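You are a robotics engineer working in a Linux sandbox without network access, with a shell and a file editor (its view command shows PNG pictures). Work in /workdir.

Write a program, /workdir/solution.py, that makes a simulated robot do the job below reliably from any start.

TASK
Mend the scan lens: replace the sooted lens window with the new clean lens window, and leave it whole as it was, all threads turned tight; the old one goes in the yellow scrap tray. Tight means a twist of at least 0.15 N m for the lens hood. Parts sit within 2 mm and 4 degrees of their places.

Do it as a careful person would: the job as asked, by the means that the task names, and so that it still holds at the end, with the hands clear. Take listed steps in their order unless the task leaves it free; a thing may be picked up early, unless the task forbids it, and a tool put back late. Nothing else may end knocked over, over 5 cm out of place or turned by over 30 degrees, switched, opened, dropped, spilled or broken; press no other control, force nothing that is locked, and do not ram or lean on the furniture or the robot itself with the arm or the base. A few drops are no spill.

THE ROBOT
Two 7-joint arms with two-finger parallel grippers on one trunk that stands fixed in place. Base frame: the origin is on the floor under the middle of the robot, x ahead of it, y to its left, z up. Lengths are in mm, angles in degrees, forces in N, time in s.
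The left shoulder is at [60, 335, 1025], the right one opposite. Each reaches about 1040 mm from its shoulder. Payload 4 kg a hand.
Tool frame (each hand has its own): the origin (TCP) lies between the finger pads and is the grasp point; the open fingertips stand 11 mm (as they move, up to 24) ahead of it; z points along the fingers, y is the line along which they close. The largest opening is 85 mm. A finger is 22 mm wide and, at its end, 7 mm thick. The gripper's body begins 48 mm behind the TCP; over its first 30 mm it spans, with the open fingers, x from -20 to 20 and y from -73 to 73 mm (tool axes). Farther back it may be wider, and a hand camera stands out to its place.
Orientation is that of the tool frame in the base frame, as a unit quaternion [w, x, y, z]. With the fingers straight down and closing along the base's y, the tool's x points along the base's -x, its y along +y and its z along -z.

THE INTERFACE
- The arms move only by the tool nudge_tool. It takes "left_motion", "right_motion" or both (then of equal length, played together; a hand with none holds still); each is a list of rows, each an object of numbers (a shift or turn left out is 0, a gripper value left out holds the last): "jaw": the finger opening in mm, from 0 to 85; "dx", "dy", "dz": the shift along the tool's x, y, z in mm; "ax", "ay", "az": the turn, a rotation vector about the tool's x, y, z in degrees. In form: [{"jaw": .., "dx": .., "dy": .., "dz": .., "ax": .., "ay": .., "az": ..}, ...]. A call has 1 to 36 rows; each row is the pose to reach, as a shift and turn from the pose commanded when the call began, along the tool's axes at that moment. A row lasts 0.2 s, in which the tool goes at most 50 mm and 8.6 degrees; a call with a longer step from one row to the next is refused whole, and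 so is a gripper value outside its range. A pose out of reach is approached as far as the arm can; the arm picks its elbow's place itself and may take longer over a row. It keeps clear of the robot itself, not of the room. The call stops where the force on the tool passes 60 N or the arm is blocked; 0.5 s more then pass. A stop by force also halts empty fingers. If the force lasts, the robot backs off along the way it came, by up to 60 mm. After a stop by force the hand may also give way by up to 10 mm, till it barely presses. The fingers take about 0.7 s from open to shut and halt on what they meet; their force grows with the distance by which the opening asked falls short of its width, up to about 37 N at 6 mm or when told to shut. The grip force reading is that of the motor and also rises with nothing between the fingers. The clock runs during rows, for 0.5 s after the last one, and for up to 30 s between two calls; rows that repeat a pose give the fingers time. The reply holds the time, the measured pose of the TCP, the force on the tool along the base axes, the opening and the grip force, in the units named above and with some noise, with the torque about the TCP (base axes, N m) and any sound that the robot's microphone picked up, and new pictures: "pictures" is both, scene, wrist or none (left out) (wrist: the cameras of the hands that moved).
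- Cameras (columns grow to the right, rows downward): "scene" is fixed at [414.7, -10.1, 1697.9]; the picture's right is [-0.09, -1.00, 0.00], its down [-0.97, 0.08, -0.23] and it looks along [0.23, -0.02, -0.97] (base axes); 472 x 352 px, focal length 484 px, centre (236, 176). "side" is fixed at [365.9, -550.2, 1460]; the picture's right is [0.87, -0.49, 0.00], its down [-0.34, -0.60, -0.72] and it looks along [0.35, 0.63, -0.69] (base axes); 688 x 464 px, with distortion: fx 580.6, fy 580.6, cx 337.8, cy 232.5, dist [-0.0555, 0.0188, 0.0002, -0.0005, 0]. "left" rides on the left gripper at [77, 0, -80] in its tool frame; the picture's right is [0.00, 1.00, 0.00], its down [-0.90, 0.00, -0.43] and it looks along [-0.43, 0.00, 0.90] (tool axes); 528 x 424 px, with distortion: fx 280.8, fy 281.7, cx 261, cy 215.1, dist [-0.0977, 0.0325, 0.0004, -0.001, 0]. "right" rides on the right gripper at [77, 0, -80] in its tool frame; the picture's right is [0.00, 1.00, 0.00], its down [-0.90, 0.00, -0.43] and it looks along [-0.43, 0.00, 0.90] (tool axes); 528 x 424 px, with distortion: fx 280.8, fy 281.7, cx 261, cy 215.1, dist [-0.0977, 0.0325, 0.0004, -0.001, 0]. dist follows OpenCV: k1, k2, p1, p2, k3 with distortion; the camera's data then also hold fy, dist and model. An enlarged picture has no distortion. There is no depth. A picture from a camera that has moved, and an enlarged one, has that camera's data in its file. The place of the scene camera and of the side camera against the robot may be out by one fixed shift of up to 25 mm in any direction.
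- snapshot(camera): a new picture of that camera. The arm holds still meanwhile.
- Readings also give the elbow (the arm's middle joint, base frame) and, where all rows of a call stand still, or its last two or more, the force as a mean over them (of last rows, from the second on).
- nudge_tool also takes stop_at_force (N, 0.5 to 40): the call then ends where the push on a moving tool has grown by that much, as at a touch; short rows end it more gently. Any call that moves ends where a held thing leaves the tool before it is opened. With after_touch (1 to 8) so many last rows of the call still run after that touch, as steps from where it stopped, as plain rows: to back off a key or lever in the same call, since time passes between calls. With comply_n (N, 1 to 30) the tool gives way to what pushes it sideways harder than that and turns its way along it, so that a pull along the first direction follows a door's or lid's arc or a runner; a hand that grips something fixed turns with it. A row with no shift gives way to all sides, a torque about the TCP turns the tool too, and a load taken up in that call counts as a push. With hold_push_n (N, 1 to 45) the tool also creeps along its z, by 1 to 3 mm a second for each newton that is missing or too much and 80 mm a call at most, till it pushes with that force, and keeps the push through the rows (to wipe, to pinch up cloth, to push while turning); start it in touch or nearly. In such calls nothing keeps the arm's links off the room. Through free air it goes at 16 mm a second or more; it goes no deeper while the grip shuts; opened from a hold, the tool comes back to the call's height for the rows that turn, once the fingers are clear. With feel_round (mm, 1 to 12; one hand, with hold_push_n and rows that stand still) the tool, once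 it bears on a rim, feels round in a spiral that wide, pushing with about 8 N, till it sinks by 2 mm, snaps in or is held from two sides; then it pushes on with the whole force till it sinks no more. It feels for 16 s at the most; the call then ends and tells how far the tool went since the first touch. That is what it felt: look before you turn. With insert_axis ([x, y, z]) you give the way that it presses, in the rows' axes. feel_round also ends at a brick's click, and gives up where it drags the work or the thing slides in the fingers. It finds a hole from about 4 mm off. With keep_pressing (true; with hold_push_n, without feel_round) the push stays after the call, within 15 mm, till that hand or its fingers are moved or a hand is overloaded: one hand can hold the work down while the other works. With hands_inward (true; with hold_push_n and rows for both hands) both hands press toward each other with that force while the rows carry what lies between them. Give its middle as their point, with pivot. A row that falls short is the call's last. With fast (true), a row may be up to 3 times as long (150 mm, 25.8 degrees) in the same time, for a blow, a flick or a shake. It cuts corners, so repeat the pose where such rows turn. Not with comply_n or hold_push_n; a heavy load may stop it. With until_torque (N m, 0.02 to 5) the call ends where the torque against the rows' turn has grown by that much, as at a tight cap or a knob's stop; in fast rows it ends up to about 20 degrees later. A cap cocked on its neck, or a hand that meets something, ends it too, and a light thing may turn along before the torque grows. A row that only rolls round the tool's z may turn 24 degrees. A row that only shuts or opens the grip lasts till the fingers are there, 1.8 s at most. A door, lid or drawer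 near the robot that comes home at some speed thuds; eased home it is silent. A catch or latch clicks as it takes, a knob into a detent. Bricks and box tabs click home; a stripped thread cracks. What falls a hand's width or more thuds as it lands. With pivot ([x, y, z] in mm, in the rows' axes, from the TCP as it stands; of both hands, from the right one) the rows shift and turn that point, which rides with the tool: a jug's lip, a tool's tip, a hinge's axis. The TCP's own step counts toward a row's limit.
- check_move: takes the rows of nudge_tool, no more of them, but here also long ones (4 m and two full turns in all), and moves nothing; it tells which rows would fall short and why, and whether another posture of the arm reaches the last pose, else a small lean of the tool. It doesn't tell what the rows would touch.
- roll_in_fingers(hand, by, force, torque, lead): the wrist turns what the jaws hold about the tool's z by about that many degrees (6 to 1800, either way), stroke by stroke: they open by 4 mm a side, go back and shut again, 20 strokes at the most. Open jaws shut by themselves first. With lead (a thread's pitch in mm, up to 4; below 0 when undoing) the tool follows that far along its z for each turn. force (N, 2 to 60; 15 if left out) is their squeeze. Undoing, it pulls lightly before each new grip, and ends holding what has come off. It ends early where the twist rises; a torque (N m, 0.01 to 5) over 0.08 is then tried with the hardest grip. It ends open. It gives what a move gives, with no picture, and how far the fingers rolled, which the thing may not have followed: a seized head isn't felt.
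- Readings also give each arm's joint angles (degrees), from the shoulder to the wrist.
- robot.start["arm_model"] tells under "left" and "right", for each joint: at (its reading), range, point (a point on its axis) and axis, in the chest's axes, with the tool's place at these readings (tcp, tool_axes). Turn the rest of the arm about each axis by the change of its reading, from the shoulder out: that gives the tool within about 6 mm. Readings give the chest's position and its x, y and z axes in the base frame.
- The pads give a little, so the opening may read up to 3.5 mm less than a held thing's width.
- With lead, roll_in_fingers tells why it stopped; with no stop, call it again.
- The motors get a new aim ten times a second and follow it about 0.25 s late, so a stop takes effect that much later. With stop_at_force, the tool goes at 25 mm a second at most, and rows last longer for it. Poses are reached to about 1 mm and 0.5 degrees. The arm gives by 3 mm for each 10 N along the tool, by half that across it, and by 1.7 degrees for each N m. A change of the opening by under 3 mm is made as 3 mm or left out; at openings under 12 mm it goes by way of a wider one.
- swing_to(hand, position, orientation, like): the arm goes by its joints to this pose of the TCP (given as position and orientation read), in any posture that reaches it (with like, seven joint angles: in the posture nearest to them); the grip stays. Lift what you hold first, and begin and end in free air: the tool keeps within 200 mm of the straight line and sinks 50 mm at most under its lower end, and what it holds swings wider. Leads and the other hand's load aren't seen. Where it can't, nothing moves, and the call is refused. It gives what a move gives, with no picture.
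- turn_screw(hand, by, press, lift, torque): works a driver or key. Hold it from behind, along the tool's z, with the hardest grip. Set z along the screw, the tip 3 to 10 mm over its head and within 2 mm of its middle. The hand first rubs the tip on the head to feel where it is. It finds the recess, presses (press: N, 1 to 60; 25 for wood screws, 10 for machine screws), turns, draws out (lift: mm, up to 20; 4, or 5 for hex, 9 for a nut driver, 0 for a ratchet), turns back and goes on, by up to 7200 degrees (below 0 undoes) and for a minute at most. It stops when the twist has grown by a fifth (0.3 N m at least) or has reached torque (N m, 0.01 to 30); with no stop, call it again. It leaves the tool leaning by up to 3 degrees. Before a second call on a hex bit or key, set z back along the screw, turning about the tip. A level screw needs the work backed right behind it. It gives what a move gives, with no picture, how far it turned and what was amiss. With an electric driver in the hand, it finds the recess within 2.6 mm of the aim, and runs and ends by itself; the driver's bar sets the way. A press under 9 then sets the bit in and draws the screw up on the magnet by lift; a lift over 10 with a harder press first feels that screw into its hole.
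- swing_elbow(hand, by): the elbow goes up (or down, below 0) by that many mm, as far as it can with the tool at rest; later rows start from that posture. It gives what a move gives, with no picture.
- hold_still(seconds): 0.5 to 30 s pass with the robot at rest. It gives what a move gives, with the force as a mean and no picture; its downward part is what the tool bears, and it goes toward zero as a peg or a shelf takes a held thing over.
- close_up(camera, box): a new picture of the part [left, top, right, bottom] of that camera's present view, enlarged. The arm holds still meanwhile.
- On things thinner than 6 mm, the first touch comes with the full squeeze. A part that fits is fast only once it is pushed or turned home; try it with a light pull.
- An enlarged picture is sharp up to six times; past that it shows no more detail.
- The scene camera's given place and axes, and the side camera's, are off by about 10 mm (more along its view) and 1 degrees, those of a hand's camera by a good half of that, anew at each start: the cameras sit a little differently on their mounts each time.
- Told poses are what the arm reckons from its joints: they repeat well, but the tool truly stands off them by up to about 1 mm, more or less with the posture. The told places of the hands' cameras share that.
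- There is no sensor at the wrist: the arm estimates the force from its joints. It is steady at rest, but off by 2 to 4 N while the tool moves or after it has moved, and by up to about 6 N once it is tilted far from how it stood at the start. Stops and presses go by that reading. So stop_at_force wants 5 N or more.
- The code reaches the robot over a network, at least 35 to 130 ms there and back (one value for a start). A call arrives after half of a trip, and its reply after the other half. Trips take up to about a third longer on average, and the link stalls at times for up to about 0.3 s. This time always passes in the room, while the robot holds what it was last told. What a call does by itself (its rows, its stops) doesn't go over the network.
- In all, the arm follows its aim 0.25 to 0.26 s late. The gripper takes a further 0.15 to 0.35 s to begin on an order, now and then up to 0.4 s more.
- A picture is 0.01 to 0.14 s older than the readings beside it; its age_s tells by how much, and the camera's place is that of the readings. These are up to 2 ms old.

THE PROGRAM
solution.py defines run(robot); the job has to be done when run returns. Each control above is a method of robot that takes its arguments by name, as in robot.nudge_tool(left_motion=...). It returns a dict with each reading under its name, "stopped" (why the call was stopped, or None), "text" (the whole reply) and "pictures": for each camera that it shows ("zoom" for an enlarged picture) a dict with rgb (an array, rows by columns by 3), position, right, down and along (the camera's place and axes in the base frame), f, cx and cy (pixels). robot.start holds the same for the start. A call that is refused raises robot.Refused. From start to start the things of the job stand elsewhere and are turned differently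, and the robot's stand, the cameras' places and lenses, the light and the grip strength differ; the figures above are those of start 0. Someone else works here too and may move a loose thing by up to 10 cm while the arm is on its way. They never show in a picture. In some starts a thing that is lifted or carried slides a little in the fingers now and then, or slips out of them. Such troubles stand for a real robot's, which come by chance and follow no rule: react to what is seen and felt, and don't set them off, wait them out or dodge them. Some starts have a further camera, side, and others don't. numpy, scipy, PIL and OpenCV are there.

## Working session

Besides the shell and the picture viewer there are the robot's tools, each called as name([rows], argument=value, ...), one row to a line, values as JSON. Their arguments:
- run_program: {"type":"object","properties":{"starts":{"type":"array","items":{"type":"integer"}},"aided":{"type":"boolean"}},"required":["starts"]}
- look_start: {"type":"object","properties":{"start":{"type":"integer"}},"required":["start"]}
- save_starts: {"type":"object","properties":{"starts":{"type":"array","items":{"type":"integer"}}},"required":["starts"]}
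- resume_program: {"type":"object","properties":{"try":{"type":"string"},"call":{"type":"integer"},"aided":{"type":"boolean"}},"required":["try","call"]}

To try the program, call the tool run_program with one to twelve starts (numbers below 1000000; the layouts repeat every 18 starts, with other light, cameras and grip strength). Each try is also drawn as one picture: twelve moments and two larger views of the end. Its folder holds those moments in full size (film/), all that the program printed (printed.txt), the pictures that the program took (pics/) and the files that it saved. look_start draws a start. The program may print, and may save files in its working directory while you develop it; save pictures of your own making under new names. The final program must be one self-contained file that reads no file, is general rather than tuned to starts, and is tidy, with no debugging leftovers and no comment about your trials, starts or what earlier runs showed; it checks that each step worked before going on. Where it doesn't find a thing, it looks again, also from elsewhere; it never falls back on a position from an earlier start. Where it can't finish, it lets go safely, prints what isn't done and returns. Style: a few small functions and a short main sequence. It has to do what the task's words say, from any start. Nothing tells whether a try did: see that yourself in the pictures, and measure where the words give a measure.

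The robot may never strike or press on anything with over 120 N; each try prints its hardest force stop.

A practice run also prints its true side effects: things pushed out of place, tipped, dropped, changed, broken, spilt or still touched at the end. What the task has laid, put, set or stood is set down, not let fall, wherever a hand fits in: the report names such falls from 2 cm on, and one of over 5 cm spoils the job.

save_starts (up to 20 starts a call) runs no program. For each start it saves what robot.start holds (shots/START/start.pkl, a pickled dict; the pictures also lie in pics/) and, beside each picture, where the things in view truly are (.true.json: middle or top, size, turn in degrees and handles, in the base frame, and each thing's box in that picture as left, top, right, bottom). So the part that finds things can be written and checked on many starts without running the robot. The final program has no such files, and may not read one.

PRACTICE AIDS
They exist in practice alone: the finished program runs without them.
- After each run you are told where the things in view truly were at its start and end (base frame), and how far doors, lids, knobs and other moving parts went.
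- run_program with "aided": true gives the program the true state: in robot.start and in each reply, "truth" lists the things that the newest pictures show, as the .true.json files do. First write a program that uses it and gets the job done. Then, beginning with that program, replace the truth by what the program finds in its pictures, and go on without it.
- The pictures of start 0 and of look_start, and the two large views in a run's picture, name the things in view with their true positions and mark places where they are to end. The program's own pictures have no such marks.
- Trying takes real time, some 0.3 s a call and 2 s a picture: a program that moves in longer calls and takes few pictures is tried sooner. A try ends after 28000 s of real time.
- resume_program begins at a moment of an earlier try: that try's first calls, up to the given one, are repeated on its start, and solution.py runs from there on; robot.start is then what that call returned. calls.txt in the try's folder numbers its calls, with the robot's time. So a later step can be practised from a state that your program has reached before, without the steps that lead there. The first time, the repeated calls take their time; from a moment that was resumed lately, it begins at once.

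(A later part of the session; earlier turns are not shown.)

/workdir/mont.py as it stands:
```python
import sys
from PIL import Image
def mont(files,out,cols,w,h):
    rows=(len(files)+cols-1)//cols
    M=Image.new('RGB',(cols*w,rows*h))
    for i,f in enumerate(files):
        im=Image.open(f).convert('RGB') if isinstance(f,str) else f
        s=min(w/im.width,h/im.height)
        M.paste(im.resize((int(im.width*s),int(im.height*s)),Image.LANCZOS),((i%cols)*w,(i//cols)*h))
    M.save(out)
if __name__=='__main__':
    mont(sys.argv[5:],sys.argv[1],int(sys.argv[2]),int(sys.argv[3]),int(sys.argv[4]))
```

View /workdir/pics/m.png

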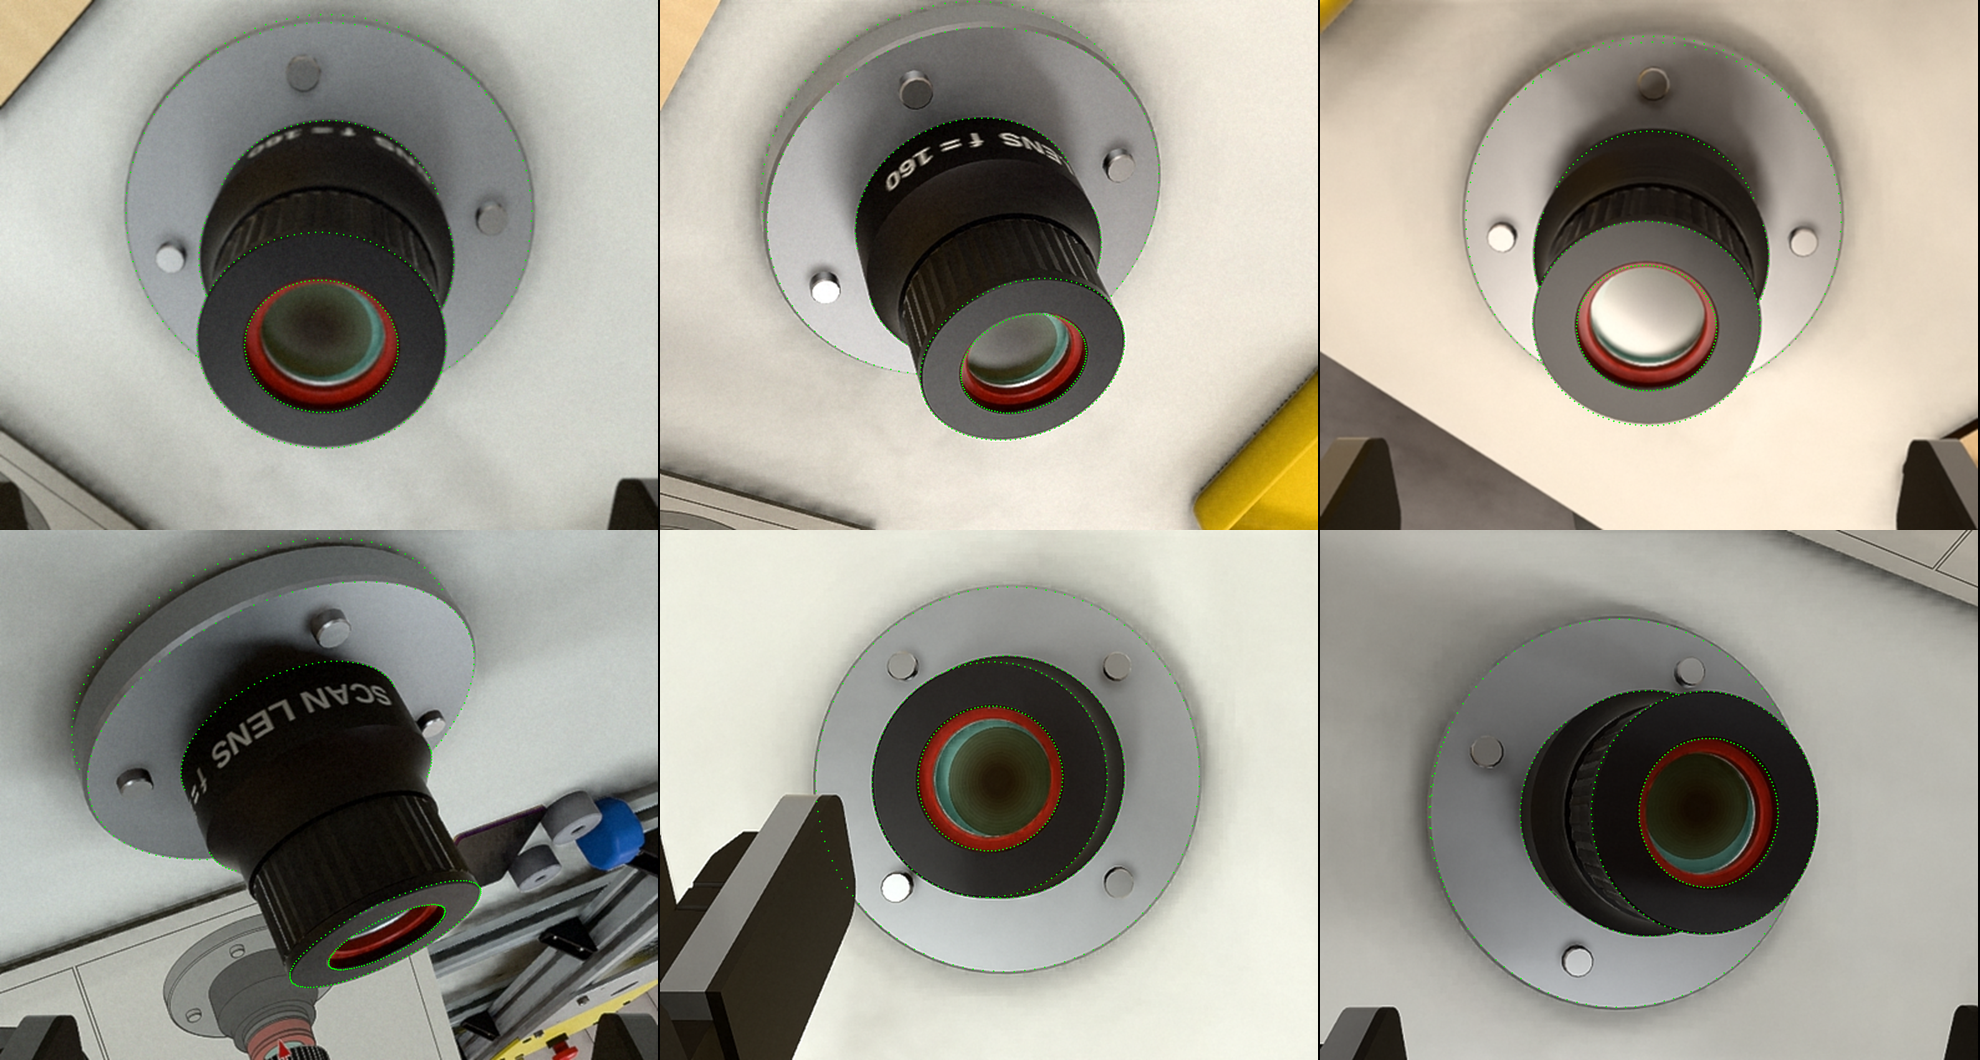

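```bash
cd /workdir; cat > core.py <<'E'
"""Replace the sooted window of a scan lens with the clean one.

All parts are round, so each is found by fitting its circular edges in a hand camera's
picture. The hand cameras are first calibrated on the lens. Units: mm, degrees, N, N m.
"""
from collections import namedtuple

import cv2
import numpy as np
from scipy.optimize import least_squares
from scipy.spatial.transform import Rotation

# circles: (radius, height) of the edges that show; seat: height of the part's foot over the
# bench when it rests on the lens; grip: height of the TCP over its foot when it is held.
Part = namedtuple("Part", "name radius height circles seat grip")
LENS = Part("scan lens", 60, 61, ((59.1, 15), (34, 15), (34, 37)), 0, 0)
WHOLE = Part("scan lens", 60, 79, LENS.circles + ((27, 79.3), (16.6, 79.3)), 0, 0)
HOOD = Part("lens hood", 27, 26, ((27, 26.3), (16.6, 26.3)), 56, 27)
COLLAR = Part("window collar", 22, 14, ((22, 13.6), (14, 13.6)), 61, 25.5)
OLD = Part("sooted window", 18, 15, ((17.8, 15), (14.5, 15)), 56, 30.5)
NEW = OLD._replace(name="clean window")
TRAY = Part("scrap tray", 75, 26, (), 0, 0)

HOOD_HOME = 53          # foot of the hood over the bench when it is screwed down
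THREAD_PITCH = 1.0
TIGHT = 0.3             # twice the twist asked for, and too little to turn the lens on the bench
BOARD, TRAY_FLOOR = 6, 4
HAND_LENGTH = 310       # from the wrist to the TCP
REACH = 712             # level distance from the shoulder up to which an upright hand works well
LOOKOUTS = ((560, 160), (500, 290), (630, 140))
HIGH = 1060
UP = np.array([0.0, 0.0, 1.0])
FLAT = np.array([1.0, 1.0, 0.0])
FINGERS_DOWN = np.diag([-1.0, 1.0, -1.0])


class Setback(Exception):
    """A step did not work."""


def turn(vector):
    return Rotation.from_rotvec(vector, degrees=True).as_matrix()


def turn_vector(matrix):
    return Rotation.from_matrix(matrix).as_rotvec(degrees=True)


def apart(a, b):
    return np.linalg.norm((a - b)[..., :2], axis=-1)


# ---------------------------------------------------------------- pictures

class View:
    """A picture with its camera, corrected by `mount` (shift and turn in the camera's axes)."""

    def __init__(self, picture, mount):
        self.picture = picture
        self.rgb = cv2.GaussianBlur(picture["rgb"].astype(np.float32), (0, 0), 1.0)
        self.remount(mount)

    def remount(self, mount):
        axes = np.column_stack([self.picture[k] for k in ("right", "down", "along")])
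        self.eye = self.picture["position"] + axes @ mount[:3]
        self.axes = axes @ turn(mount[3:])
        return self

    def project(self, points):
        return to_pixels(self.picture, (points - self.eye) @ self.axes)

    def colours(self, pixels):
        pixels = pixels.astype(np.float32)
        return cv2.remap(self.rgb, pixels[..., 0], pixels[..., 1], cv2.INTER_LINEAR,
                         borderValue=(np.nan,) * 3)

    def plan(self, points):
        """The colours at a grid of points; black outside the picture."""
        return np.nan_to_num(self.colours(self.project(points)))


def to_pixels(camera, points):
    k1, k2, p1, p2, _ = camera.get("dist", np.zeros(5))
    q = np.clip(points[..., :2] / np.maximum(points[..., 2:], 1), -3, 3)
    r2 = (q * q).sum(-1, keepdims=True)
    skew = np.array([p2, p1])
    q = q * (1 + k1 * r2 + k2 * r2 * r2 + 2 * (q @ skew)[..., None]) + skew * r2
    focal = camera["f"], camera.get("fy", camera["f"])
    return q * focal + (camera["cx"] - 0.5, camera["cy"] - 0.5)


def grid(middle, span, cell):
    steps = np.arange(-int(span / cell), int(span / cell) + 1) * cell
    x, y = np.meshgrid(steps, steps)
    return middle + np.dstack([x, y, 0 * x])


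def ring(count):
    angles = np.arange(count) * 2 * np.pi / count
    return np.column_stack([np.cos(angles), np.sin(angles), 0 * angles])


def ring_scores(view, part, feet, cell):
    """For each place of the grid, how well the picture's edges run along the part's circles."""
    total = 0
    for height in {h for _, h in part.circles}:
        plan = cv2.GaussianBlur(np.sqrt(view.plan(feet + height * UP)), (0, 0), 0.7 / cell)
        slope = cv2.Sobel(plan, -1, 1, 0) + 1j * cv2.Sobel(plan, -1, 0, 1)
        field = (slope * slope).sum(2)
        field /= np.abs(field) + 10
        for radius in (r for r, h in part.circles if h == height):
            spot = grid(np.zeros(3), radius + 3, cell) @ (1, 1j, 0)
            band = np.exp(-((np.abs(spot) - radius) / max(cell * 0.7, 0.7)) ** 2)
            kernel = band * np.exp(2j * np.angle(spot)) / band.sum()
            total = total + cv2.filter2D(field.real, -1, kernel.real)
            total = total + cv2.filter2D(field.imag, -1, kernel.imag)
    return total / len(part.circles)


def candidates(view, part, near, span, count=1):
    """The likeliest (score, foot) of the part on the level of `near`, within `span` of it."""
    cell = np.clip(span / 100, 0.5, 2.0)
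    feet = grid(near, span + part.radius + 5, cell)
    scores = ring_scores(view, part, feet, cell) * (apart(feet, near) <= span)
    found = []
    for _ in range(count):
        best = np.unravel_index(scores.argmax(), scores.shape)
        found.append((float(scores[best]), feet[best]))
        scores[apart(feet, feet[best]) < part.radius] = -1
    return found


def outline(part, eye, covers=()):
    """Points on the part's circles that `eye` sees past the part and the discs in `covers`."""
    points = np.vstack([ring(120) * r + h * UP for r, h in part.circles])
    for radius, middle in [(r, h * UP) for r, h in part.circles] + list(covers):
        share = (middle[2] - points[:, 2:]) / (eye[2] - points[:, 2:])
        hidden = (share[:, 0] > 0) & (apart(points + share * (eye - points), middle) < radius)
        points = points[~hidden]
    return points


def nearest_edges(view, points, foot, tilt, width):
    """The points that have an edge within `width` pixels, those edges' pixels and normals."""
    pixels = view.project(foot + points @ tilt.T)
    along = view.project(foot + (points + 0.01 * np.cross(UP, points)) @ tilt.T) - pixels
    normals = along[:, ::-1] * (1, -1) / np.linalg.norm(along, axis=1, keepdims=True)
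    steps = np.arange(-width - 1.5, width + 1.6, 0.5)
    profile = view.colours(pixels[:, None] + steps[:, None] * normals[:, None])
    slope = np.nan_to_num(np.linalg.norm(profile[:, 4:] - profile[:, :-4], axis=2))
    steps = steps[2:-2]
    peak = np.clip((slope * np.exp(-0.5 * (steps / width) ** 2)).argmax(1), 1, len(steps) - 2)
    before, top, after = (slope[np.arange(len(peak)), peak + k] for k in (-1, 0, 1))
    shift = steps[peak] + 0.25 * (before - after) / np.minimum(before - 2 * top + after, -1e-6)
    sharp = (top >= before) & (top >= after) & (top > 8)
    return points[sharp], (pixels + shift[:, None] * normals)[sharp], normals[sharp]


def misfit(view, edges, foot, tilt=np.eye(3)):
    points, pixels, normals = edges
    return ((view.project(foot + points @ tilt.T) - pixels) * normals).sum(1)


Fit = namedtuple("Fit", "foot tilt quality")


def fit(view, part, foot, unknowns=2, covers=(), tilt=(0, 0)):
    """Fit the first `unknowns` of x, y, z and two tilts; quality is the share of edge seen."""
    pose = np.r_[foot, tilt[:2], 0.0]
    points = outline(part, view.eye - foot, [(r, middle - foot) for r, middle in covers])

    def errors(values):
        trial = np.r_[values, pose[unknowns:]]
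        return misfit(view, edges, trial[:3], turn(trial[3:]))

    for width in (10, 6, 4, 2.5, 2.5):
        edges = nearest_edges(view, points, pose[:3], turn(pose[3:]), width)
        if len(edges[0]) < 20:
            return Fit(pose[:3], pose[3:], 0.0)
        result = least_squares(errors, pose[:unknowns], loss="cauchy", f_scale=width / 4)
        pose[:unknowns] = result.x
    return Fit(pose[:3], pose[3:], (np.abs(result.fun) < 1.2).sum() / len(points))


def fit_mount(views, mount, foot):
    """The camera's mounting error and the lens's foot that agree best with all the views."""
    edges = []
    for view in views:
        view.remount(mount)
        found = fit(view, WHOLE, candidates(view, WHOLE, foot, 25)[0][1], 5)
        points = outline(WHOLE, view.eye - found.foot)
        edges.append(nearest_edges(view, points, found.foot, turn(found.tilt), 2.5))

    def errors(x):
        misses = [misfit(v.remount(x[:6]), e, x[6:]) for v, e in zip(views, edges)]
        return np.concatenate(misses + [x[:3] / 2, x[3:6] * 4])

    result = least_squares(errors, np.r_[mount, foot], loss="soft_l1", f_scale=0.7)
    return result.x[:6], result.x[6:], np.percentile(np.abs(result.fun), 85)


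def is_yellow(rgb):
    red, green, blue = np.moveaxis(rgb, -1, 0)
    return (red > 70) & (green > 0.62 * red) & (green < red) & (blue < 0.42 * green)


def looks_clean(view, glass):
    """Whether the glass at that place is evenly teal, not dark in its middle."""
    red, green, _ = np.median(view.plan(grid(glass, 5, 1)), axis=(0, 1))
    return green > 1.1 * red and green > 90


def tray_in(view, near):
    """The foot of the yellow patch of the tray's size that is nearest to `near`, or None."""
    rim = grid(near + TRAY.height * UP, 450, 2)
    mask = cv2.morphologyEx(is_yellow(view.plan(rim)).astype(np.uint8), cv2.MORPH_CLOSE,
                            np.ones((5, 5), np.uint8))
    feet = []
    for contour in cv2.findContours(mask, cv2.RETR_EXTERNAL, cv2.CHAIN_APPROX_NONE)[0]:
        (column, row), sides, _ = cv2.minAreaRect(contour)
        if 92 < 2 * min(sides) < 128 and 122 < 2 * max(sides) < 158:
            feet.append(rim[round(row), round(column)] - TRAY.height * UP)
    return min(feet, key=lambda foot: apart(foot, near), default=None)


def bare_bench(view, places, lens):
    """For each place of a 2 mm grid, the distance to anything that is not bare bench."""
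    plan = cv2.GaussianBlur(view.plan(places), (0, 0), 0.7)
    around = (np.abs(apart(places, lens) - 90) < 15) & (plan.min(2) > 100)
    if not around.any():
        return np.zeros(places.shape[:2])
    shade = plan / np.median(plan[around], axis=0)
    light = shade.mean(2)
    rough = cv2.morphologyEx(light, cv2.MORPH_GRADIENT, np.ones((3, 3), np.uint8))
    bare = (light > 0.7) & (np.ptp(shade, axis=2) < 0.1) & (rough < 0.07)
    _, labels = cv2.connectedComponents(bare.astype(np.uint8), connectivity=4)
    bare &= np.isin(labels, labels[around & bare])
    return 2 * cv2.distanceTransform(bare.astype(np.uint8), cv2.DIST_L2, 5)


# ---------------------------------------------------------------- arms

class Arm:
    """One arm, moved in base coordinates. It keeps track of the pose last commanded."""

    def __init__(self, robot, name):
        self.robot, self.name = robot, name
        self.side = 1 if name == "left" else -1
        joint = robot.start["arm_model"][name]["point"][1]
        self.shoulder = np.add(robot.start["chest position"], joint)
        self.read(robot.start)
        self.forget_aim()
        self.camera = robot.start["pictures"][name]
        self.mount, self.bench = np.zeros(6), None
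        view = View(self.camera, self.mount)
        self.camera_place = (view.eye - self.place) @ self.axes
        self.camera_axes = self.axes.T @ view.axes

    def read(self, reply):
        self.place = np.array(reply[self.name + "_position"])
        self.axes = Rotation.from_quat(np.roll(reply[self.name + "_orientation"], -1)).as_matrix()
        self.width = reply[self.name + "_width"]
        return reply["stopped"]

    def forget_aim(self):
        self.aim, self.aim_axes, self.readings = self.place, self.axes, 1

    def follow(self, places, axes=None, jaw=None, **options):
        """Go through the places, turning evenly to `axes`. Tells why it stopped, if it did."""
        axes = self.aim_axes if axes is None else axes
        spin = turn_vector(self.aim_axes.T @ axes)
        rows = []
        for i, place in enumerate(places, 1):
            values = np.r_[(place - self.aim) @ self.aim_axes, spin * i / len(places)]
            rows.append(dict(zip(("dx", "dy", "dz", "ax", "ay", "az"), values.tolist())))
        if jaw is not None:
            rows[0]["jaw"] = float(jaw)
        stopped = self.read(self.robot.nudge_tool(**{self.name + "_motion": rows}, **options))
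        way = places[-1] - self.aim
        if stopped:
            way = way * ((self.place - self.aim) @ way) / max(way @ way, 1e-6)
        self.aim, self.aim_axes = self.aim + way, axes
        # The measured pose scatters about the commanded one, so their mean difference is drift.
        miss, twist = self.place - self.aim, turn_vector(self.axes @ axes.T)
        if np.linalg.norm(miss) > 6 or np.linalg.norm(twist) > 2.5:
            self.forget_aim()
        elif not options and np.linalg.norm(way) > 3:
            self.readings = min(self.readings + 1, 8)
            self.aim = self.aim + miss / self.readings
            self.aim_axes = turn(twist / self.readings) @ axes
        return stopped

    def line(self, place, axes, step):
        angle = 0 if axes is None else np.linalg.norm(turn_vector(self.aim_axes.T @ axes))
        count = int(max(np.linalg.norm(place - self.aim) / step, angle / 8)) + 1
        return np.linspace(self.aim, place, min(count, 36) + 1)[1:]

    def go(self, place, axes=None, jaw=None, step=40):
        if self.follow(self.line(place, axes, step), axes, jaw):
            raise Setback(f"the {self.name} arm was stopped on its way")

    def feel(self, place, force, step=2.0):
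        """Go slowly to the place; True if the hand met something before."""
        return bool(self.follow(self.line(place, None, step), stop_at_force=force))

    def jaws(self, opening):
        self.follow([self.aim], jaw=opening)

    def holds(self, part):
        return abs(self.width - 2 * part.radius) < 4

    def roll(self, angle, torque):
        stopped = self.read(self.robot.roll_in_fingers(
            hand=self.name, by=angle, force=25, torque=torque,
            lead=float(np.copysign(THREAD_PITCH, angle))))
        self.forget_aim()
        return stopped or ""

    def distance(self, place):
        return apart(place, self.shoulder)

    def facing(self, place, swivel=50, lean=0):
        """Tool axes for work at a place: leaning outward, the camera `swivel` off the near side."""
        out = place - self.shoulder
        heading = turn(UP * np.degrees(np.arctan2(out[1], out[0])))
        return heading @ turn([0, -lean, 0]) @ turn(UP * self.side * swivel) @ FINGERS_DOWN

    def lean_for(self, place, length=HAND_LENGTH):
        """The lean that brings a place out of upright reach well within reach."""
        return np.degrees(np.arcsin(np.clip((self.distance(place) - REACH + 15) / length, 0, 0.7)))

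    def rise(self, x=500, y=290):
        """Go up out of the way, to where the camera overlooks the bench."""
        place = np.array([x, self.side * y, HIGH])
        if np.linalg.norm(place - self.place) > 10:
            if self.bench is not None and self.place[2] < self.bench + 110:
                self.go(self.aim * FLAT + (self.bench + 120) * UP, step=20)
            self.go(place, turn(UP * self.side * y / 12) @ FINGERS_DOWN)

    def snapshot(self):
        return View(self.robot.snapshot(camera=self.name)["pictures"][self.name], self.mount)

    def close_up(self, place, radius):
        """An enlarged picture of what lies within `radius` of the place."""
        point = ((place - self.place) @ self.axes - self.camera_place) @ self.camera_axes
        point = (point - self.mount[:3]) @ turn(self.mount[3:])
        size = np.array(self.camera["rgb"].shape[1::-1])
        half = np.clip(radius * self.camera["f"] / max(point[2], 1), 36, size[1] / 2)
        middle = np.clip(to_pixels(self.camera, point), half, size - half)
        box = np.r_[middle - half, middle + half].round().astype(int).tolist()
        return View(self.robot.close_up(camera=self.name, box=box)["pictures"]["zoom"], self.mount)


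# ---------------------------------------------------------------- finding things

class Cell:
    """The two arms and where each thing's foot was last seen, its height counted from the bench."""

    def __init__(self, robot):
        self.arms = [Arm(robot, "left"), Arm(robot, "right")]
        self.at = {}

    def nearest(self, *places):
        return min(self.arms, key=lambda arm: max(arm.distance(p) for p in places))

    def clear_for(self, arm):
        for other in self.arms:
            if other is not arm:
                other.rise()

    def overviews(self):
        """(arm, picture) from one lookout after the other."""
        for x, y in LOOKOUTS:
            for arm in sorted(self.arms, key=lambda a: a.place[2]):
                arm.rise(x, y)
            for arm in self.arms:
                yield arm, arm.snapshot()


def find_lens(cell):
    """The rough foot of the whole lens; its size in the picture gives the bench's height."""
    for arm, view in cell.overviews():
        middle = (arm.place + (80, 0, 0)) * FLAT
        found = [candidates(view, WHOLE, middle + z * UP, 320)[0] for z in range(660, 830, 15)]
        score, foot = max(found, key=lambda c: c[0])
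        if score > 0.35:
            view = arm.close_up(foot + 40 * UP, 85)
            result = fit(view, WHOLE, candidates(view, WHOLE, foot, 20)[0][1], 3)
            if result.quality > 0.55:
                return result.foot
    raise Setback("the scan lens was not found")


def calibrate(cell, arm, foot):
    """Look at the lens from several sides to learn how the hand's camera really sits."""
    cell.clear_for(arm)
    views, mount = [], arm.mount
    for lean, swivel, distance in ((20, 50, 190), (0, 50, 95), (0, 130, 95), (0, 210, 95),
                                   (22, 210, 100)):
        lean += arm.lean_for(foot, HAND_LENGTH + 40)
        axes = arm.facing(foot, swivel, lean)
        arm.go(foot + 45 * UP - distance * axes[:, 2], axes, jaw=85)
        views.append(arm.close_up(foot + 40 * UP, 75))
        mount, foot, error = fit_mount(views, mount, foot)
        if error > 3 or fit(views[-1].remount(mount), WHOLE, foot, 3).quality < 0.5:
            return None
    arm.mount, arm.bench = mount, foot[2]
    cell.at[LENS] = foot * FLAT
    return foot


def find_tray(cell):
    for arm, view in cell.overviews():
        foot = tray_in(view, cell.at.get(TRAY, cell.at[LENS]) + arm.bench * UP)
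        if foot is not None:
            cell.at[TRAY] = foot * FLAT
            return
    raise Setback("the scrap tray was not found")


def spot_part(cell, arm, view, part, span):
    """Look for a loose part in a wide picture, checking each likely place in a close-up."""
    near = cell.at.get(part, cell.at[LENS]) * FLAT + (arm.bench + BOARD / 2) * UP
    others = [p for other, p in cell.at.items() if other not in (part, TRAY)]
    for score, foot in candidates(view, part, near, span, 4):
        if score > 0.3 and all(apart(foot, p) > 25 for p in others):
            close = arm.close_up(foot + part.height * UP, part.radius + 25)
            found = fit(close, part, candidates(close, part, foot, 10)[0][1], 3)
            clean = looks_clean(close, found.foot + part.height * UP)
            if found.quality > 0.55 and abs(found.foot[2] - near[2]) < 12 and clean == (part == NEW):
                cell.at[part] = found.foot - arm.bench * UP
                return True
    return False


def find_part(cell, part):
    if not any(spot_part(cell, arm, view, part, 400) for arm, view in cell.overviews()):
        raise Setback(f"the {part.name} was not found")


def survey(cell):
    """Calibrate both cameras and find the lens, the tray and the clean window."""
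    foot = None
    for arm in cell.arms:
        for _ in range(3):
            foot = calibrate(cell, arm, find_lens(cell) if foot is None else foot)
            if foot is not None:
                break
        else:
            raise Setback(f"the {arm.name} camera could not be calibrated")
    for part, height in ((HOOD, HOOD_HOME), (COLLAR, COLLAR.seat), (OLD, OLD.seat)):
        cell.at[part] = cell.at[LENS] + height * UP
    find_tray(cell)
    find_part(cell, NEW)
    cell.places = grid(cell.at[LENS], 330, 2)
    cell.room = np.max([bare_bench(arm.snapshot(), cell.places + arm.bench * UP, cell.at[LENS])
                        for arm in cell.arms], axis=0)


def free_place(cell, part, arms):
    """A bare place on the bench near the lens that these arms reach."""
    room = np.minimum(cell.room, 55)
    for other, place in cell.at.items():
        if other != part:
            room = np.minimum(room, apart(cell.places, place) - other.radius - 10)
    for arm in arms:
        room = room * (arm.distance(cell.places) < REACH - 10)
    score = room - 0.08 * apart(cell.places, cell.at[LENS])
    best = np.unravel_index(score.argmax(), score.shape)
    if room[best] < part.radius + 5:
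        raise Setback(f"there is no room to put down the {part.name}")
    return cell.places[best]


# ---------------------------------------------------------------- handling

def travel(cell, arm, place, axes, below=45, jaw=None):
    """Go to the place low over the bench, with what is `below` the TCP clearing the lens."""
    def lowest(points):
        clear = np.clip(WHOLE.height + 4 - 1.2 * (apart(points, cell.at[LENS]) - 80), 36, 83)
        return arm.bench + clear + below

    if arm.aim[2] < lowest(arm.aim) - 2:
        arm.go(arm.aim * FLAT + lowest(arm.aim) * UP, step=10)
    above = place * FLAT + max(place[2], lowest(place)) * UP
    path = arm.line(above, axes, 25)
    path[:, 2] = np.maximum(path[:, 2], lowest(path))
    if arm.follow(path, axes, jaw) or np.linalg.norm(arm.place - above) > 6:
        raise Setback(f"the {arm.name} arm did not get to its place")


def grip_axes(cell, arm, part, place):
    """Upright tool axes at which the open fingers keep farthest from the other things."""
    def room(swivel):
        finger = arm.facing(place, swivel)[:, 1] * (part.radius + 20)
        gaps = [apart(place + side * finger, p) - other.radius for other, p in cell.at.items()
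                for side in (1, -1) if other != part and apart(p, place) > 20]
        return min(gaps + [30]) - 0.02 * swivel

    return arm.facing(place, max(range(50, 141, 15), key=room))


def on_lens(cell, part):
    return apart(cell.at[part], cell.at[LENS]) < 25 and cell.at[part][2] > 40


def measure(cell, arm, part):
    """Measure the part's foot in a close-up from above it; False if it is not there."""
    foot = cell.at[part] + arm.bench * UP
    view = arm.close_up(foot + part.height * UP, part.radius + 22)
    found = fit(view, part, candidates(view, part, foot, 18)[0][1], 3)
    if found.quality < 0.5:
        return False
    levels = [cell.at[part][2]] if on_lens(cell, part) else [0, BOARD]
    level = arm.bench + min(levels, key=lambda z: abs(arm.bench + z - found.foot[2]))
    if abs(level - found.foot[2]) < 3.5:
        sight = found.foot + part.height * UP - view.eye
        found = fit(view, part, found.foot + sight * (level - found.foot[2]) / sight[2])
    cell.at[part] = found.foot - arm.bench * UP
    return True


def grasp(cell, arm, part):
    """Close the hand round the part. Gives the part's foot in the tool's axes."""
    cell.clear_for(arm)
    for _ in range(4):
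        place = cell.at[part] + (arm.bench + part.grip) * UP
        axes = grip_axes(cell, arm, part, place)
        travel(cell, arm, place + 35 * UP, axes, jaw=2 * part.radius + 20)
        if measure(cell, arm, part):
            break
        if not spot_part(cell, arm, arm.snapshot(), part, 140):
            find_part(cell, part)
            cell.clear_for(arm)
    else:
        raise Setback(f"the {part.name} could not be made out from close by")
    foot = cell.at[part] + arm.bench * UP
    arm.go(foot + (part.height + 27) * UP, axes, step=15)
    arm.feel(foot + part.grip * UP, 10, step=5)
    if arm.place[2] > foot[2] + part.grip + 2.5:
        raise Setback(f"the fingers did not get round the {part.name}")
    arm.jaws(2 * part.radius - 14)
    if not arm.holds(part):
        raise Setback(f"the fingers missed the {part.name}")
    return (foot - arm.place) @ arm.axes * (1, 0, 1)


def held_part(arm, part, held):
    """Measure how the part sits in the fingers now: its foot in the tool's axes, and its tilt."""
    if not arm.holds(part):
        raise Setback(f"the {part.name} slipped out of the fingers")
    foot = arm.place + arm.axes @ held
    view = arm.close_up(foot + part.height * UP, part.radius + 16)
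    found = fit(view, part, candidates(view, part, foot, 12)[0][1], 5)
    return (found.foot - arm.place) @ arm.axes, found


def let_go(arm, part):
    arm.jaws(2 * part.radius + 14)
    arm.go(arm.aim - 35 * arm.aim_axes[:, 2], step=12)


def set_down(cell, arm, part, held, place, axes):
    """Lower the part until it stands at the place, and let go."""
    rest = place + arm.bench * UP - axes @ held
    travel(cell, arm, rest, axes, held[2])
    held, _ = held_part(arm, part, held)
    rest = place + arm.bench * UP - axes @ held
    arm.go(rest + 12 * UP, step=10)
    arm.feel(rest - 4 * UP, 7)
    if arm.place[2] > rest[2] + 9:
        raise Setback(f"something is in the way of the {part.name}")
    cell.at[part] = place
    let_go(arm, part)


def see_lens(cell, arm, covers=()):
    """Measure the lens's foot anew; what sits on the lens has moved with it."""
    foot = cell.at[LENS] + arm.bench * UP
    view = arm.close_up(foot + 20 * UP, 75)
    found = fit(view, LENS, candidates(view, LENS, foot, 15)[0][1],
                covers=[(28, foot + z * UP) for z in (50, 62, 75)] + list(covers))
    if found.quality < 0.4:
        raise Setback("the scan lens is not where it was")
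    shift = (found.foot - foot) * FLAT
    for part in [p for p in cell.at if p == LENS or on_lens(cell, p)]:
        cell.at[part] = cell.at[part] + shift
    return found.foot


def insert(cell, arm, part, held):
    """Line the held part up with the lens and lower it onto its seat."""
    axes = arm.facing(cell.at[LENS])
    entry = {NEW: LENS.height, COLLAR: NEW.seat + NEW.height, HOOD: COLLAR.seat + COLLAR.height}
    for attempt in range(4):
        seat = cell.at[LENS] + (arm.bench + part.seat) * UP
        travel(cell, arm, seat - axes @ held, axes, held[2])
        held, found = held_part(arm, part, held)
        covers = [(part.radius + 2, found.foot + z * UP) for z in (0, part.height)]
        rest = see_lens(cell, arm, covers) + part.seat * UP - axes @ held
        arm.go(rest + (entry[part] - part.seat + 3) * UP, step=5)
        arm.feel(rest - 2 * UP, 10)
        if arm.place[2] < rest[2] + 1.8:
            cell.at[part] = cell.at[LENS] + part.seat * UP
            return
    raise Setback(f"the {part.name} did not go onto its seat")


def park(cell, arm, part, held, arms):
    place = free_place(cell, part, arms)
    set_down(cell, arm, part, held, place, grip_axes(cell, arm, part, place))


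def take_for(cell, part, goal):
    """Get the part into a hand that reaches the goal, by way of the bench if need be."""
    arm = cell.nearest(cell.at[part], goal)
    first, last = cell.nearest(cell.at[part]), cell.nearest(goal)
    if first is not last and max(arm.distance(cell.at[part]), arm.distance(goal)) > REACH:
        if last.distance(cell.at[part]) > REACH:
            park(cell, first, part, grasp(cell, first, part), cell.arms)
        arm = last
    return arm, grasp(cell, arm, part)


# ---------------------------------------------------------------- the job

def remove_hood(cell):
    arm = cell.nearest(cell.at[LENS])
    held = grasp(cell, arm, HOOD)
    if "come off" not in arm.roll(-1800, 0.5):
        raise Setback("the lens hood did not come off")
    park(cell, arm, HOOD, held, [arm])


def remove_collar(cell):
    arm = cell.nearest(cell.at[LENS])
    park(cell, arm, COLLAR, grasp(cell, arm, COLLAR), [arm])


def scrap_old_window(cell):
    arm, held = take_for(cell, OLD, cell.at[TRAY])
    place = cell.at[TRAY] + TRAY_FLOOR * UP
    set_down(cell, arm, OLD, held, place, arm.facing(place, lean=arm.lean_for(place)))
    measure(cell, arm, OLD)
    arm.snapshot()


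def mount(cell, part):
    arm, held = take_for(cell, part, cell.at[LENS])
    insert(cell, arm, part, held)
    if part == HOOD:
        if "torque asked" not in arm.roll(1500, TIGHT):
            raise Setback("the lens hood did not get tight")
        cell.at[HOOD] = cell.at[LENS] + HOOD_HOME * UP
    let_go(arm, part)
    see_lens(cell, arm)
    if not measure(cell, arm, part) or apart(cell.at[part], cell.at[LENS]) > 2:
        raise Setback(f"the {part.name} does not sit in its place")


def run(robot):
    cell = Cell(robot)
    try:
        survey(cell)
        remove_hood(cell)
        remove_collar(cell)
        scrap_old_window(cell)
        for part in (NEW, COLLAR, HOOD):
            mount(cell, part)
    except Setback as trouble:
        print("Not done:", trouble)
    for arm in cell.arms:
        arm.rise()
E
cat > debug.py <<'E'


# ======== practice-only wrapper
import pickle as _pk, time as _time, traceback as _tb
np.set_printoptions(suppress=True, precision=2, linewidth=200)
_log = open('log.txt', 'w'); _S = dict(n=0, t=0, truth={}, pics=[], fits=[], quiet=0, stack=[])
def _say(*a): print(f"[{_S['n']} {_S['t']:.0f}s]", *a, file=_log, flush=True)
_NAMES = {'scan lens':'scan lens','lens hood':'lens hood','window collar':'window collar','sooted window':'sooted lens window','clean window':'clean lens window','scrap tray':'yellow scrap tray','board':'lens parts board'}
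class _Robot:
    def __init__(s, r): s.r = r; s.start = r.start; s.Refused = r.Refused; s.note(r.start); s.last = r.start
    def note(s, rep):
        for t in rep.get('truth', []):
            if t['name'] in _NAMES.values():
                o = _S['truth'].get(t['name'])
                if o is None or np.abs(np.subtract(o['centre'], t['centre'])).max() > 1.5 or abs(o['tilt']-t['tilt']) > 1:
                    _say('      TRUE', t['name'], t['centre'], 'tilt', t['tilt'], 'yaw', t['yaw'])
                _S['truth'][t['name']] = t
    def __getattr__(s, name):
        def call(**k):
            try: rep = getattr(s.r, name)(**k)
            except Exception as e:
                _say('REFUSED', name, e); raise
            _S['n'] += 1; _S['t'] = rep.get('clock', _S['t'])
            if 'clock' in rep: s.last = rep
            h = k.get('hand') or ('left' if 'left_motion' in k else 'right' if 'right_motion' in k else None)
            if h and h+'_position' in rep:
                ex = [l[:150] for l in rep['text'].split('\n') if not l.startswith(('left_','right_','chest','clock','left joints','right joints'))]
                R = Rotation.from_quat(np.roll(rep[h+'_orientation'], -1)).as_matrix()
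                _say('    .', name[:5], h[0], {a: b for a, b in k.items() if not a.endswith('motion') and a != 'hand'} or '', rep[h+'_position'], 'z', np.degrees(R[:2, 2]).round(1), 'w', rep[h+'_width'], 'F', rep[h+'_contact_force'], 'j', rep[h+'_joint angles'][3], rep[h+'_joint angles'][6], *ex)
            for c, p in rep.get('pictures', {}).items():
                cam = k.get('camera', c)
                p['id'] = _S['n']
                q = {a: b for a, b in p.items() if a != 'rgb'}
                q.update(png=cv2.imencode('.png', p['rgb'])[1], cam=cam, stack=list(_S['stack']), tp=s.last.get(cam+'_position'), tq=s.last.get(cam+'_orientation'), truth=rep.get('truth'))
                _S['pics'].append(q)
            s.note(rep)
            return rep
        return call
def _short(a):
    if isinstance(a, Part): return a.name + ('+' if a is WHOLE else '')
    if isinstance(a, Arm): return a.name
    if isinstance(a, View): return f"pic{a.picture.get('id')}"
    if isinstance(a, Cell): return ''
    if isinstance(a, np.ndarray): return str(a) if a.size < 8 else ''
    if isinstance(a, (tuple, list)): return '(' + ' '.join(map(_short, a)) + ')'
    if isinstance(a, (float, np.floating)): return f'{a:.2f}'
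    return str(a)
def _wrap(name, enter=False, hush=False):
    if name not in globals(): return
    f = globals()[name]
    def g(*a, **k):
        txt = name + ' ' + ' '.join(map(_short, a[:4] if name == 'fit' else a))
        if enter: _say(txt)
        _S['quiet'] += hush; _S['stack'].append(name)
        try: r = f(*a, **k)
        except Setback as e:
            if not getattr(e, 'told', 0): _say('SETBACK in', name, ':', e); e.told = 1
            raise
        finally: _S['quiet'] -= hush; _S['stack'].pop()
        if not _S['quiet'] and (r is not None or not enter):
            more = ''
            if name == 'fit':
                t = _S['truth'].get(_NAMES.get(a[1].name))
                if t: more = f"err {r.foot - np.r_[t['centre'][:2], t['foot_top_z'][0]]}"
                _S['fits'].append(dict(pic=a[0].picture.get('id'), eye=a[0].eye, axes=a[0].axes, part=_short(a[1]), args=a[2:], kw=k, res=tuple(r), stack=list(_S['stack'])))
            _say('  ', name if enter else txt, '->', _short(r), more)
        return r
    globals()[name] = g
for _n in 'survey calibrate find_lens find_tray find_part grasp set_down insert park remove_hood remove_collar scrap_old_window mount relocate take_for turn_over fit_window fit_collar fit_hood inspect'.split(): _wrap(_n, True)
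for _n in 'fit candidates tray_in looks_clean measure held_part free_place see_lens spot_part seated'.split(): _wrap(_n)
_wrap('fit_mount', hush=True)
_run = run
def run(robot):
    t0 = _time.time()
    try: _run(_Robot(robot))
    except Exception: _say(_tb.format_exc()); raise
    finally:
        _say('END real', round(_time.time()-t0))
        _pk.dump(dict(pics=_S['pics'], fits=_S['fits']), open('data.pkl', 'wb'))
E
cat > t1.py <<'E'
from core import *
import pickle,time
from PIL import Image
from mont import mont
np.set_printoptions(suppress=True, precision=2, linewidth=200)
ims=[]
for s in (1,10,14,16):
    d=pickle.load(open(f'runs/006_start{s}/data.pkl','rb'))
    T={t['name']:np.array(t.get('centre',t.get('top'))) for t in d['truth']}
    L=T['scan lens']*FLAT+740*UP
    for h in ('left','right'):
        v=View(d['survey'][h],np.zeros(6)); t0=time.time()
        middle=(v.picture['tp']+(80,0,0))*FLAT
        found=[candidates(v,WHOLE,middle+z*UP,320,2) for z in range(660,830,15)]
        sc,foot=max([f[0] for f in found],key=lambda c:c[0])
        print(s,h,round(sc,2),foot-L,'2nd',round(max(f[1][0] for f in found),2),round(time.time()-t0,1))
        views=[];m=np.zeros(6)
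        for p in d['cal'][h][:5]:
            views.append(View(p,m)); m,foot,e=fit_mount(views,m,foot)
            q=fit(views[-1].remount(m), WHOLE, foot, 3).quality
            print('   ',round(e,2),round(q,2),end='')
        print('  ',m,foot-L,round(time.time()-t0,1))
        v.remount(m); t=tray_in(v,foot)
        print('    tray',None if t is None else t-T['lens scrap'],'win',[(round(a,2),int(apart(b,T['clean lens window']))) for a,b in candidates(v,NEW,foot+3*UP,400,4)])
        g=grid(foot,330,2); room=bare_bench(v,g,foot); im=v.plan(g); im[room>0]*=(0.8,1,0.8); im[room>45]*=(0.5,0.7,1)
        ims.append(Image.fromarray(im.astype(np.uint8)))
mont(ims,'pics/m.png',4,400,400)
E
python3 t1.py
```

```text
1 left 0.63 [-12.1  10.9  25. ] 2nd 0.27 1.6
    1.51 0.17    6.42 0.19    4.18 0.15    3.69 0.24    3.6 0.28   [ 2.08  4.89 13.16  2.16  0.06  1.99] [ 0.16  1.08 -5.32] 4.1
    tray [-29.84  -0.92  -9.32] win [(0.61, 226), (0.49, 446), (0.42, 414), (0.42, 382)]
1 right 0.63 [ -8. -10.  10.] 2nd 0.41 1.6
    1.64 0.15    6.15 0.15    5.46 0.63    0.81 0.62    1.12 0.68   [  0.91  -2.04 -13.06  -0.59  -0.11  -0.84] [ 0.15 -0.5  -1.15] 3.9
    tray [-7.85 -4.5  -5.15] win [(0.93, 277), (0.89, 0), (0.71, 267), (0.67, 404)]
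10 left 0.63 [-9.6  8.4 10. ] 2nd 0.26 1.5
    0.63 0.59    0.63 0.62    0.62 0.71    1.37 0.55    1.36 0.65   [-3.45 -1.1   3.38 -0.31 -0.22 -0.66] [-0.54  0.79  0.12] 3.8
    tray [-5.54  1.79 -3.88] win [(0.76, 4), (0.7, 178), (0.4, 449), (0.4, 286)]
10 right 0.61 [ -9.2 -11.5  10. ] 2nd 0.41 1.4
    1.06 0.23    1.46 0.13    2.05 0.66    1.29 0.6    1.23 0.68   [ 2.03  0.47 -9.94 -0.11 -0.5  -0.1 ] [ 0.46  0.34 -1.11] 3.7
    tray [-10.54  -8.66  -5.11] win [(0.74, 2), (0.73, 303), (0.65, 368), (0.61, 208)]
14 left 0.43 [ 6.2  0.4 -5. ] 2nd 0.28 1.5
    0.58 0.68    1.1 0.6    1.09 0.62    2.63 0.47    3.81 0.46   [-5.48 -5.12 -4.92 -0.23  1.64 -1.98] [ 1.82 -1.91 -1.85] 3.7
    tray [ 2.82  3.09 -5.85] win [(0.6, 483), (0.59, 328), (0.49, 199), (0.48, 319)]
14 right 0.65 [-7.9 -1.  10. ] 2nd 0.57 1.4
    1.55 0.53    1.3 0.71    1.12 0.63    1.19 0.62    1.22 0.62   [-3.27  2.99 -5.18 -0.09  0.25 -0.43] [-1.17 -0.5  -0.26] 3.7
    tray [-2.17 -7.5  -4.26] win [(0.79, 1), (0.68, 255), (0.64, 186), (0.64, 376)]
16 left 0.53 [12.1  0.1 -5. ] 2nd 0.25 1.5
    0.59 0.72    0.75 0.67    0.88 0.75    1.12 0.6    1.14 0.75   [-6.03 -3.33 -3.46  0.39  0.8  -0.41] [ 0.28 -0.2   1.18] 3.7
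    tray [-5.72 -4.2  -2.82] win [(0.73, 7), (0.6, 215), (0.56, 358), (0.56, 567)]
16 right 0.58 [ -8. -21.  10.] 2nd 0.42 1.5
    1.08 0.27    4.03 0.14    8.53 0.25    2.84 0.67    1.37 0.64   [ 0.69 -3.82 -7.72  0.3  -0.09  0.25] [-0.26  0.15 -1.01] 3.9
    tray None win [(0.82, 3), (0.7, 274), (0.55, 380), (0.47, 352)]
```

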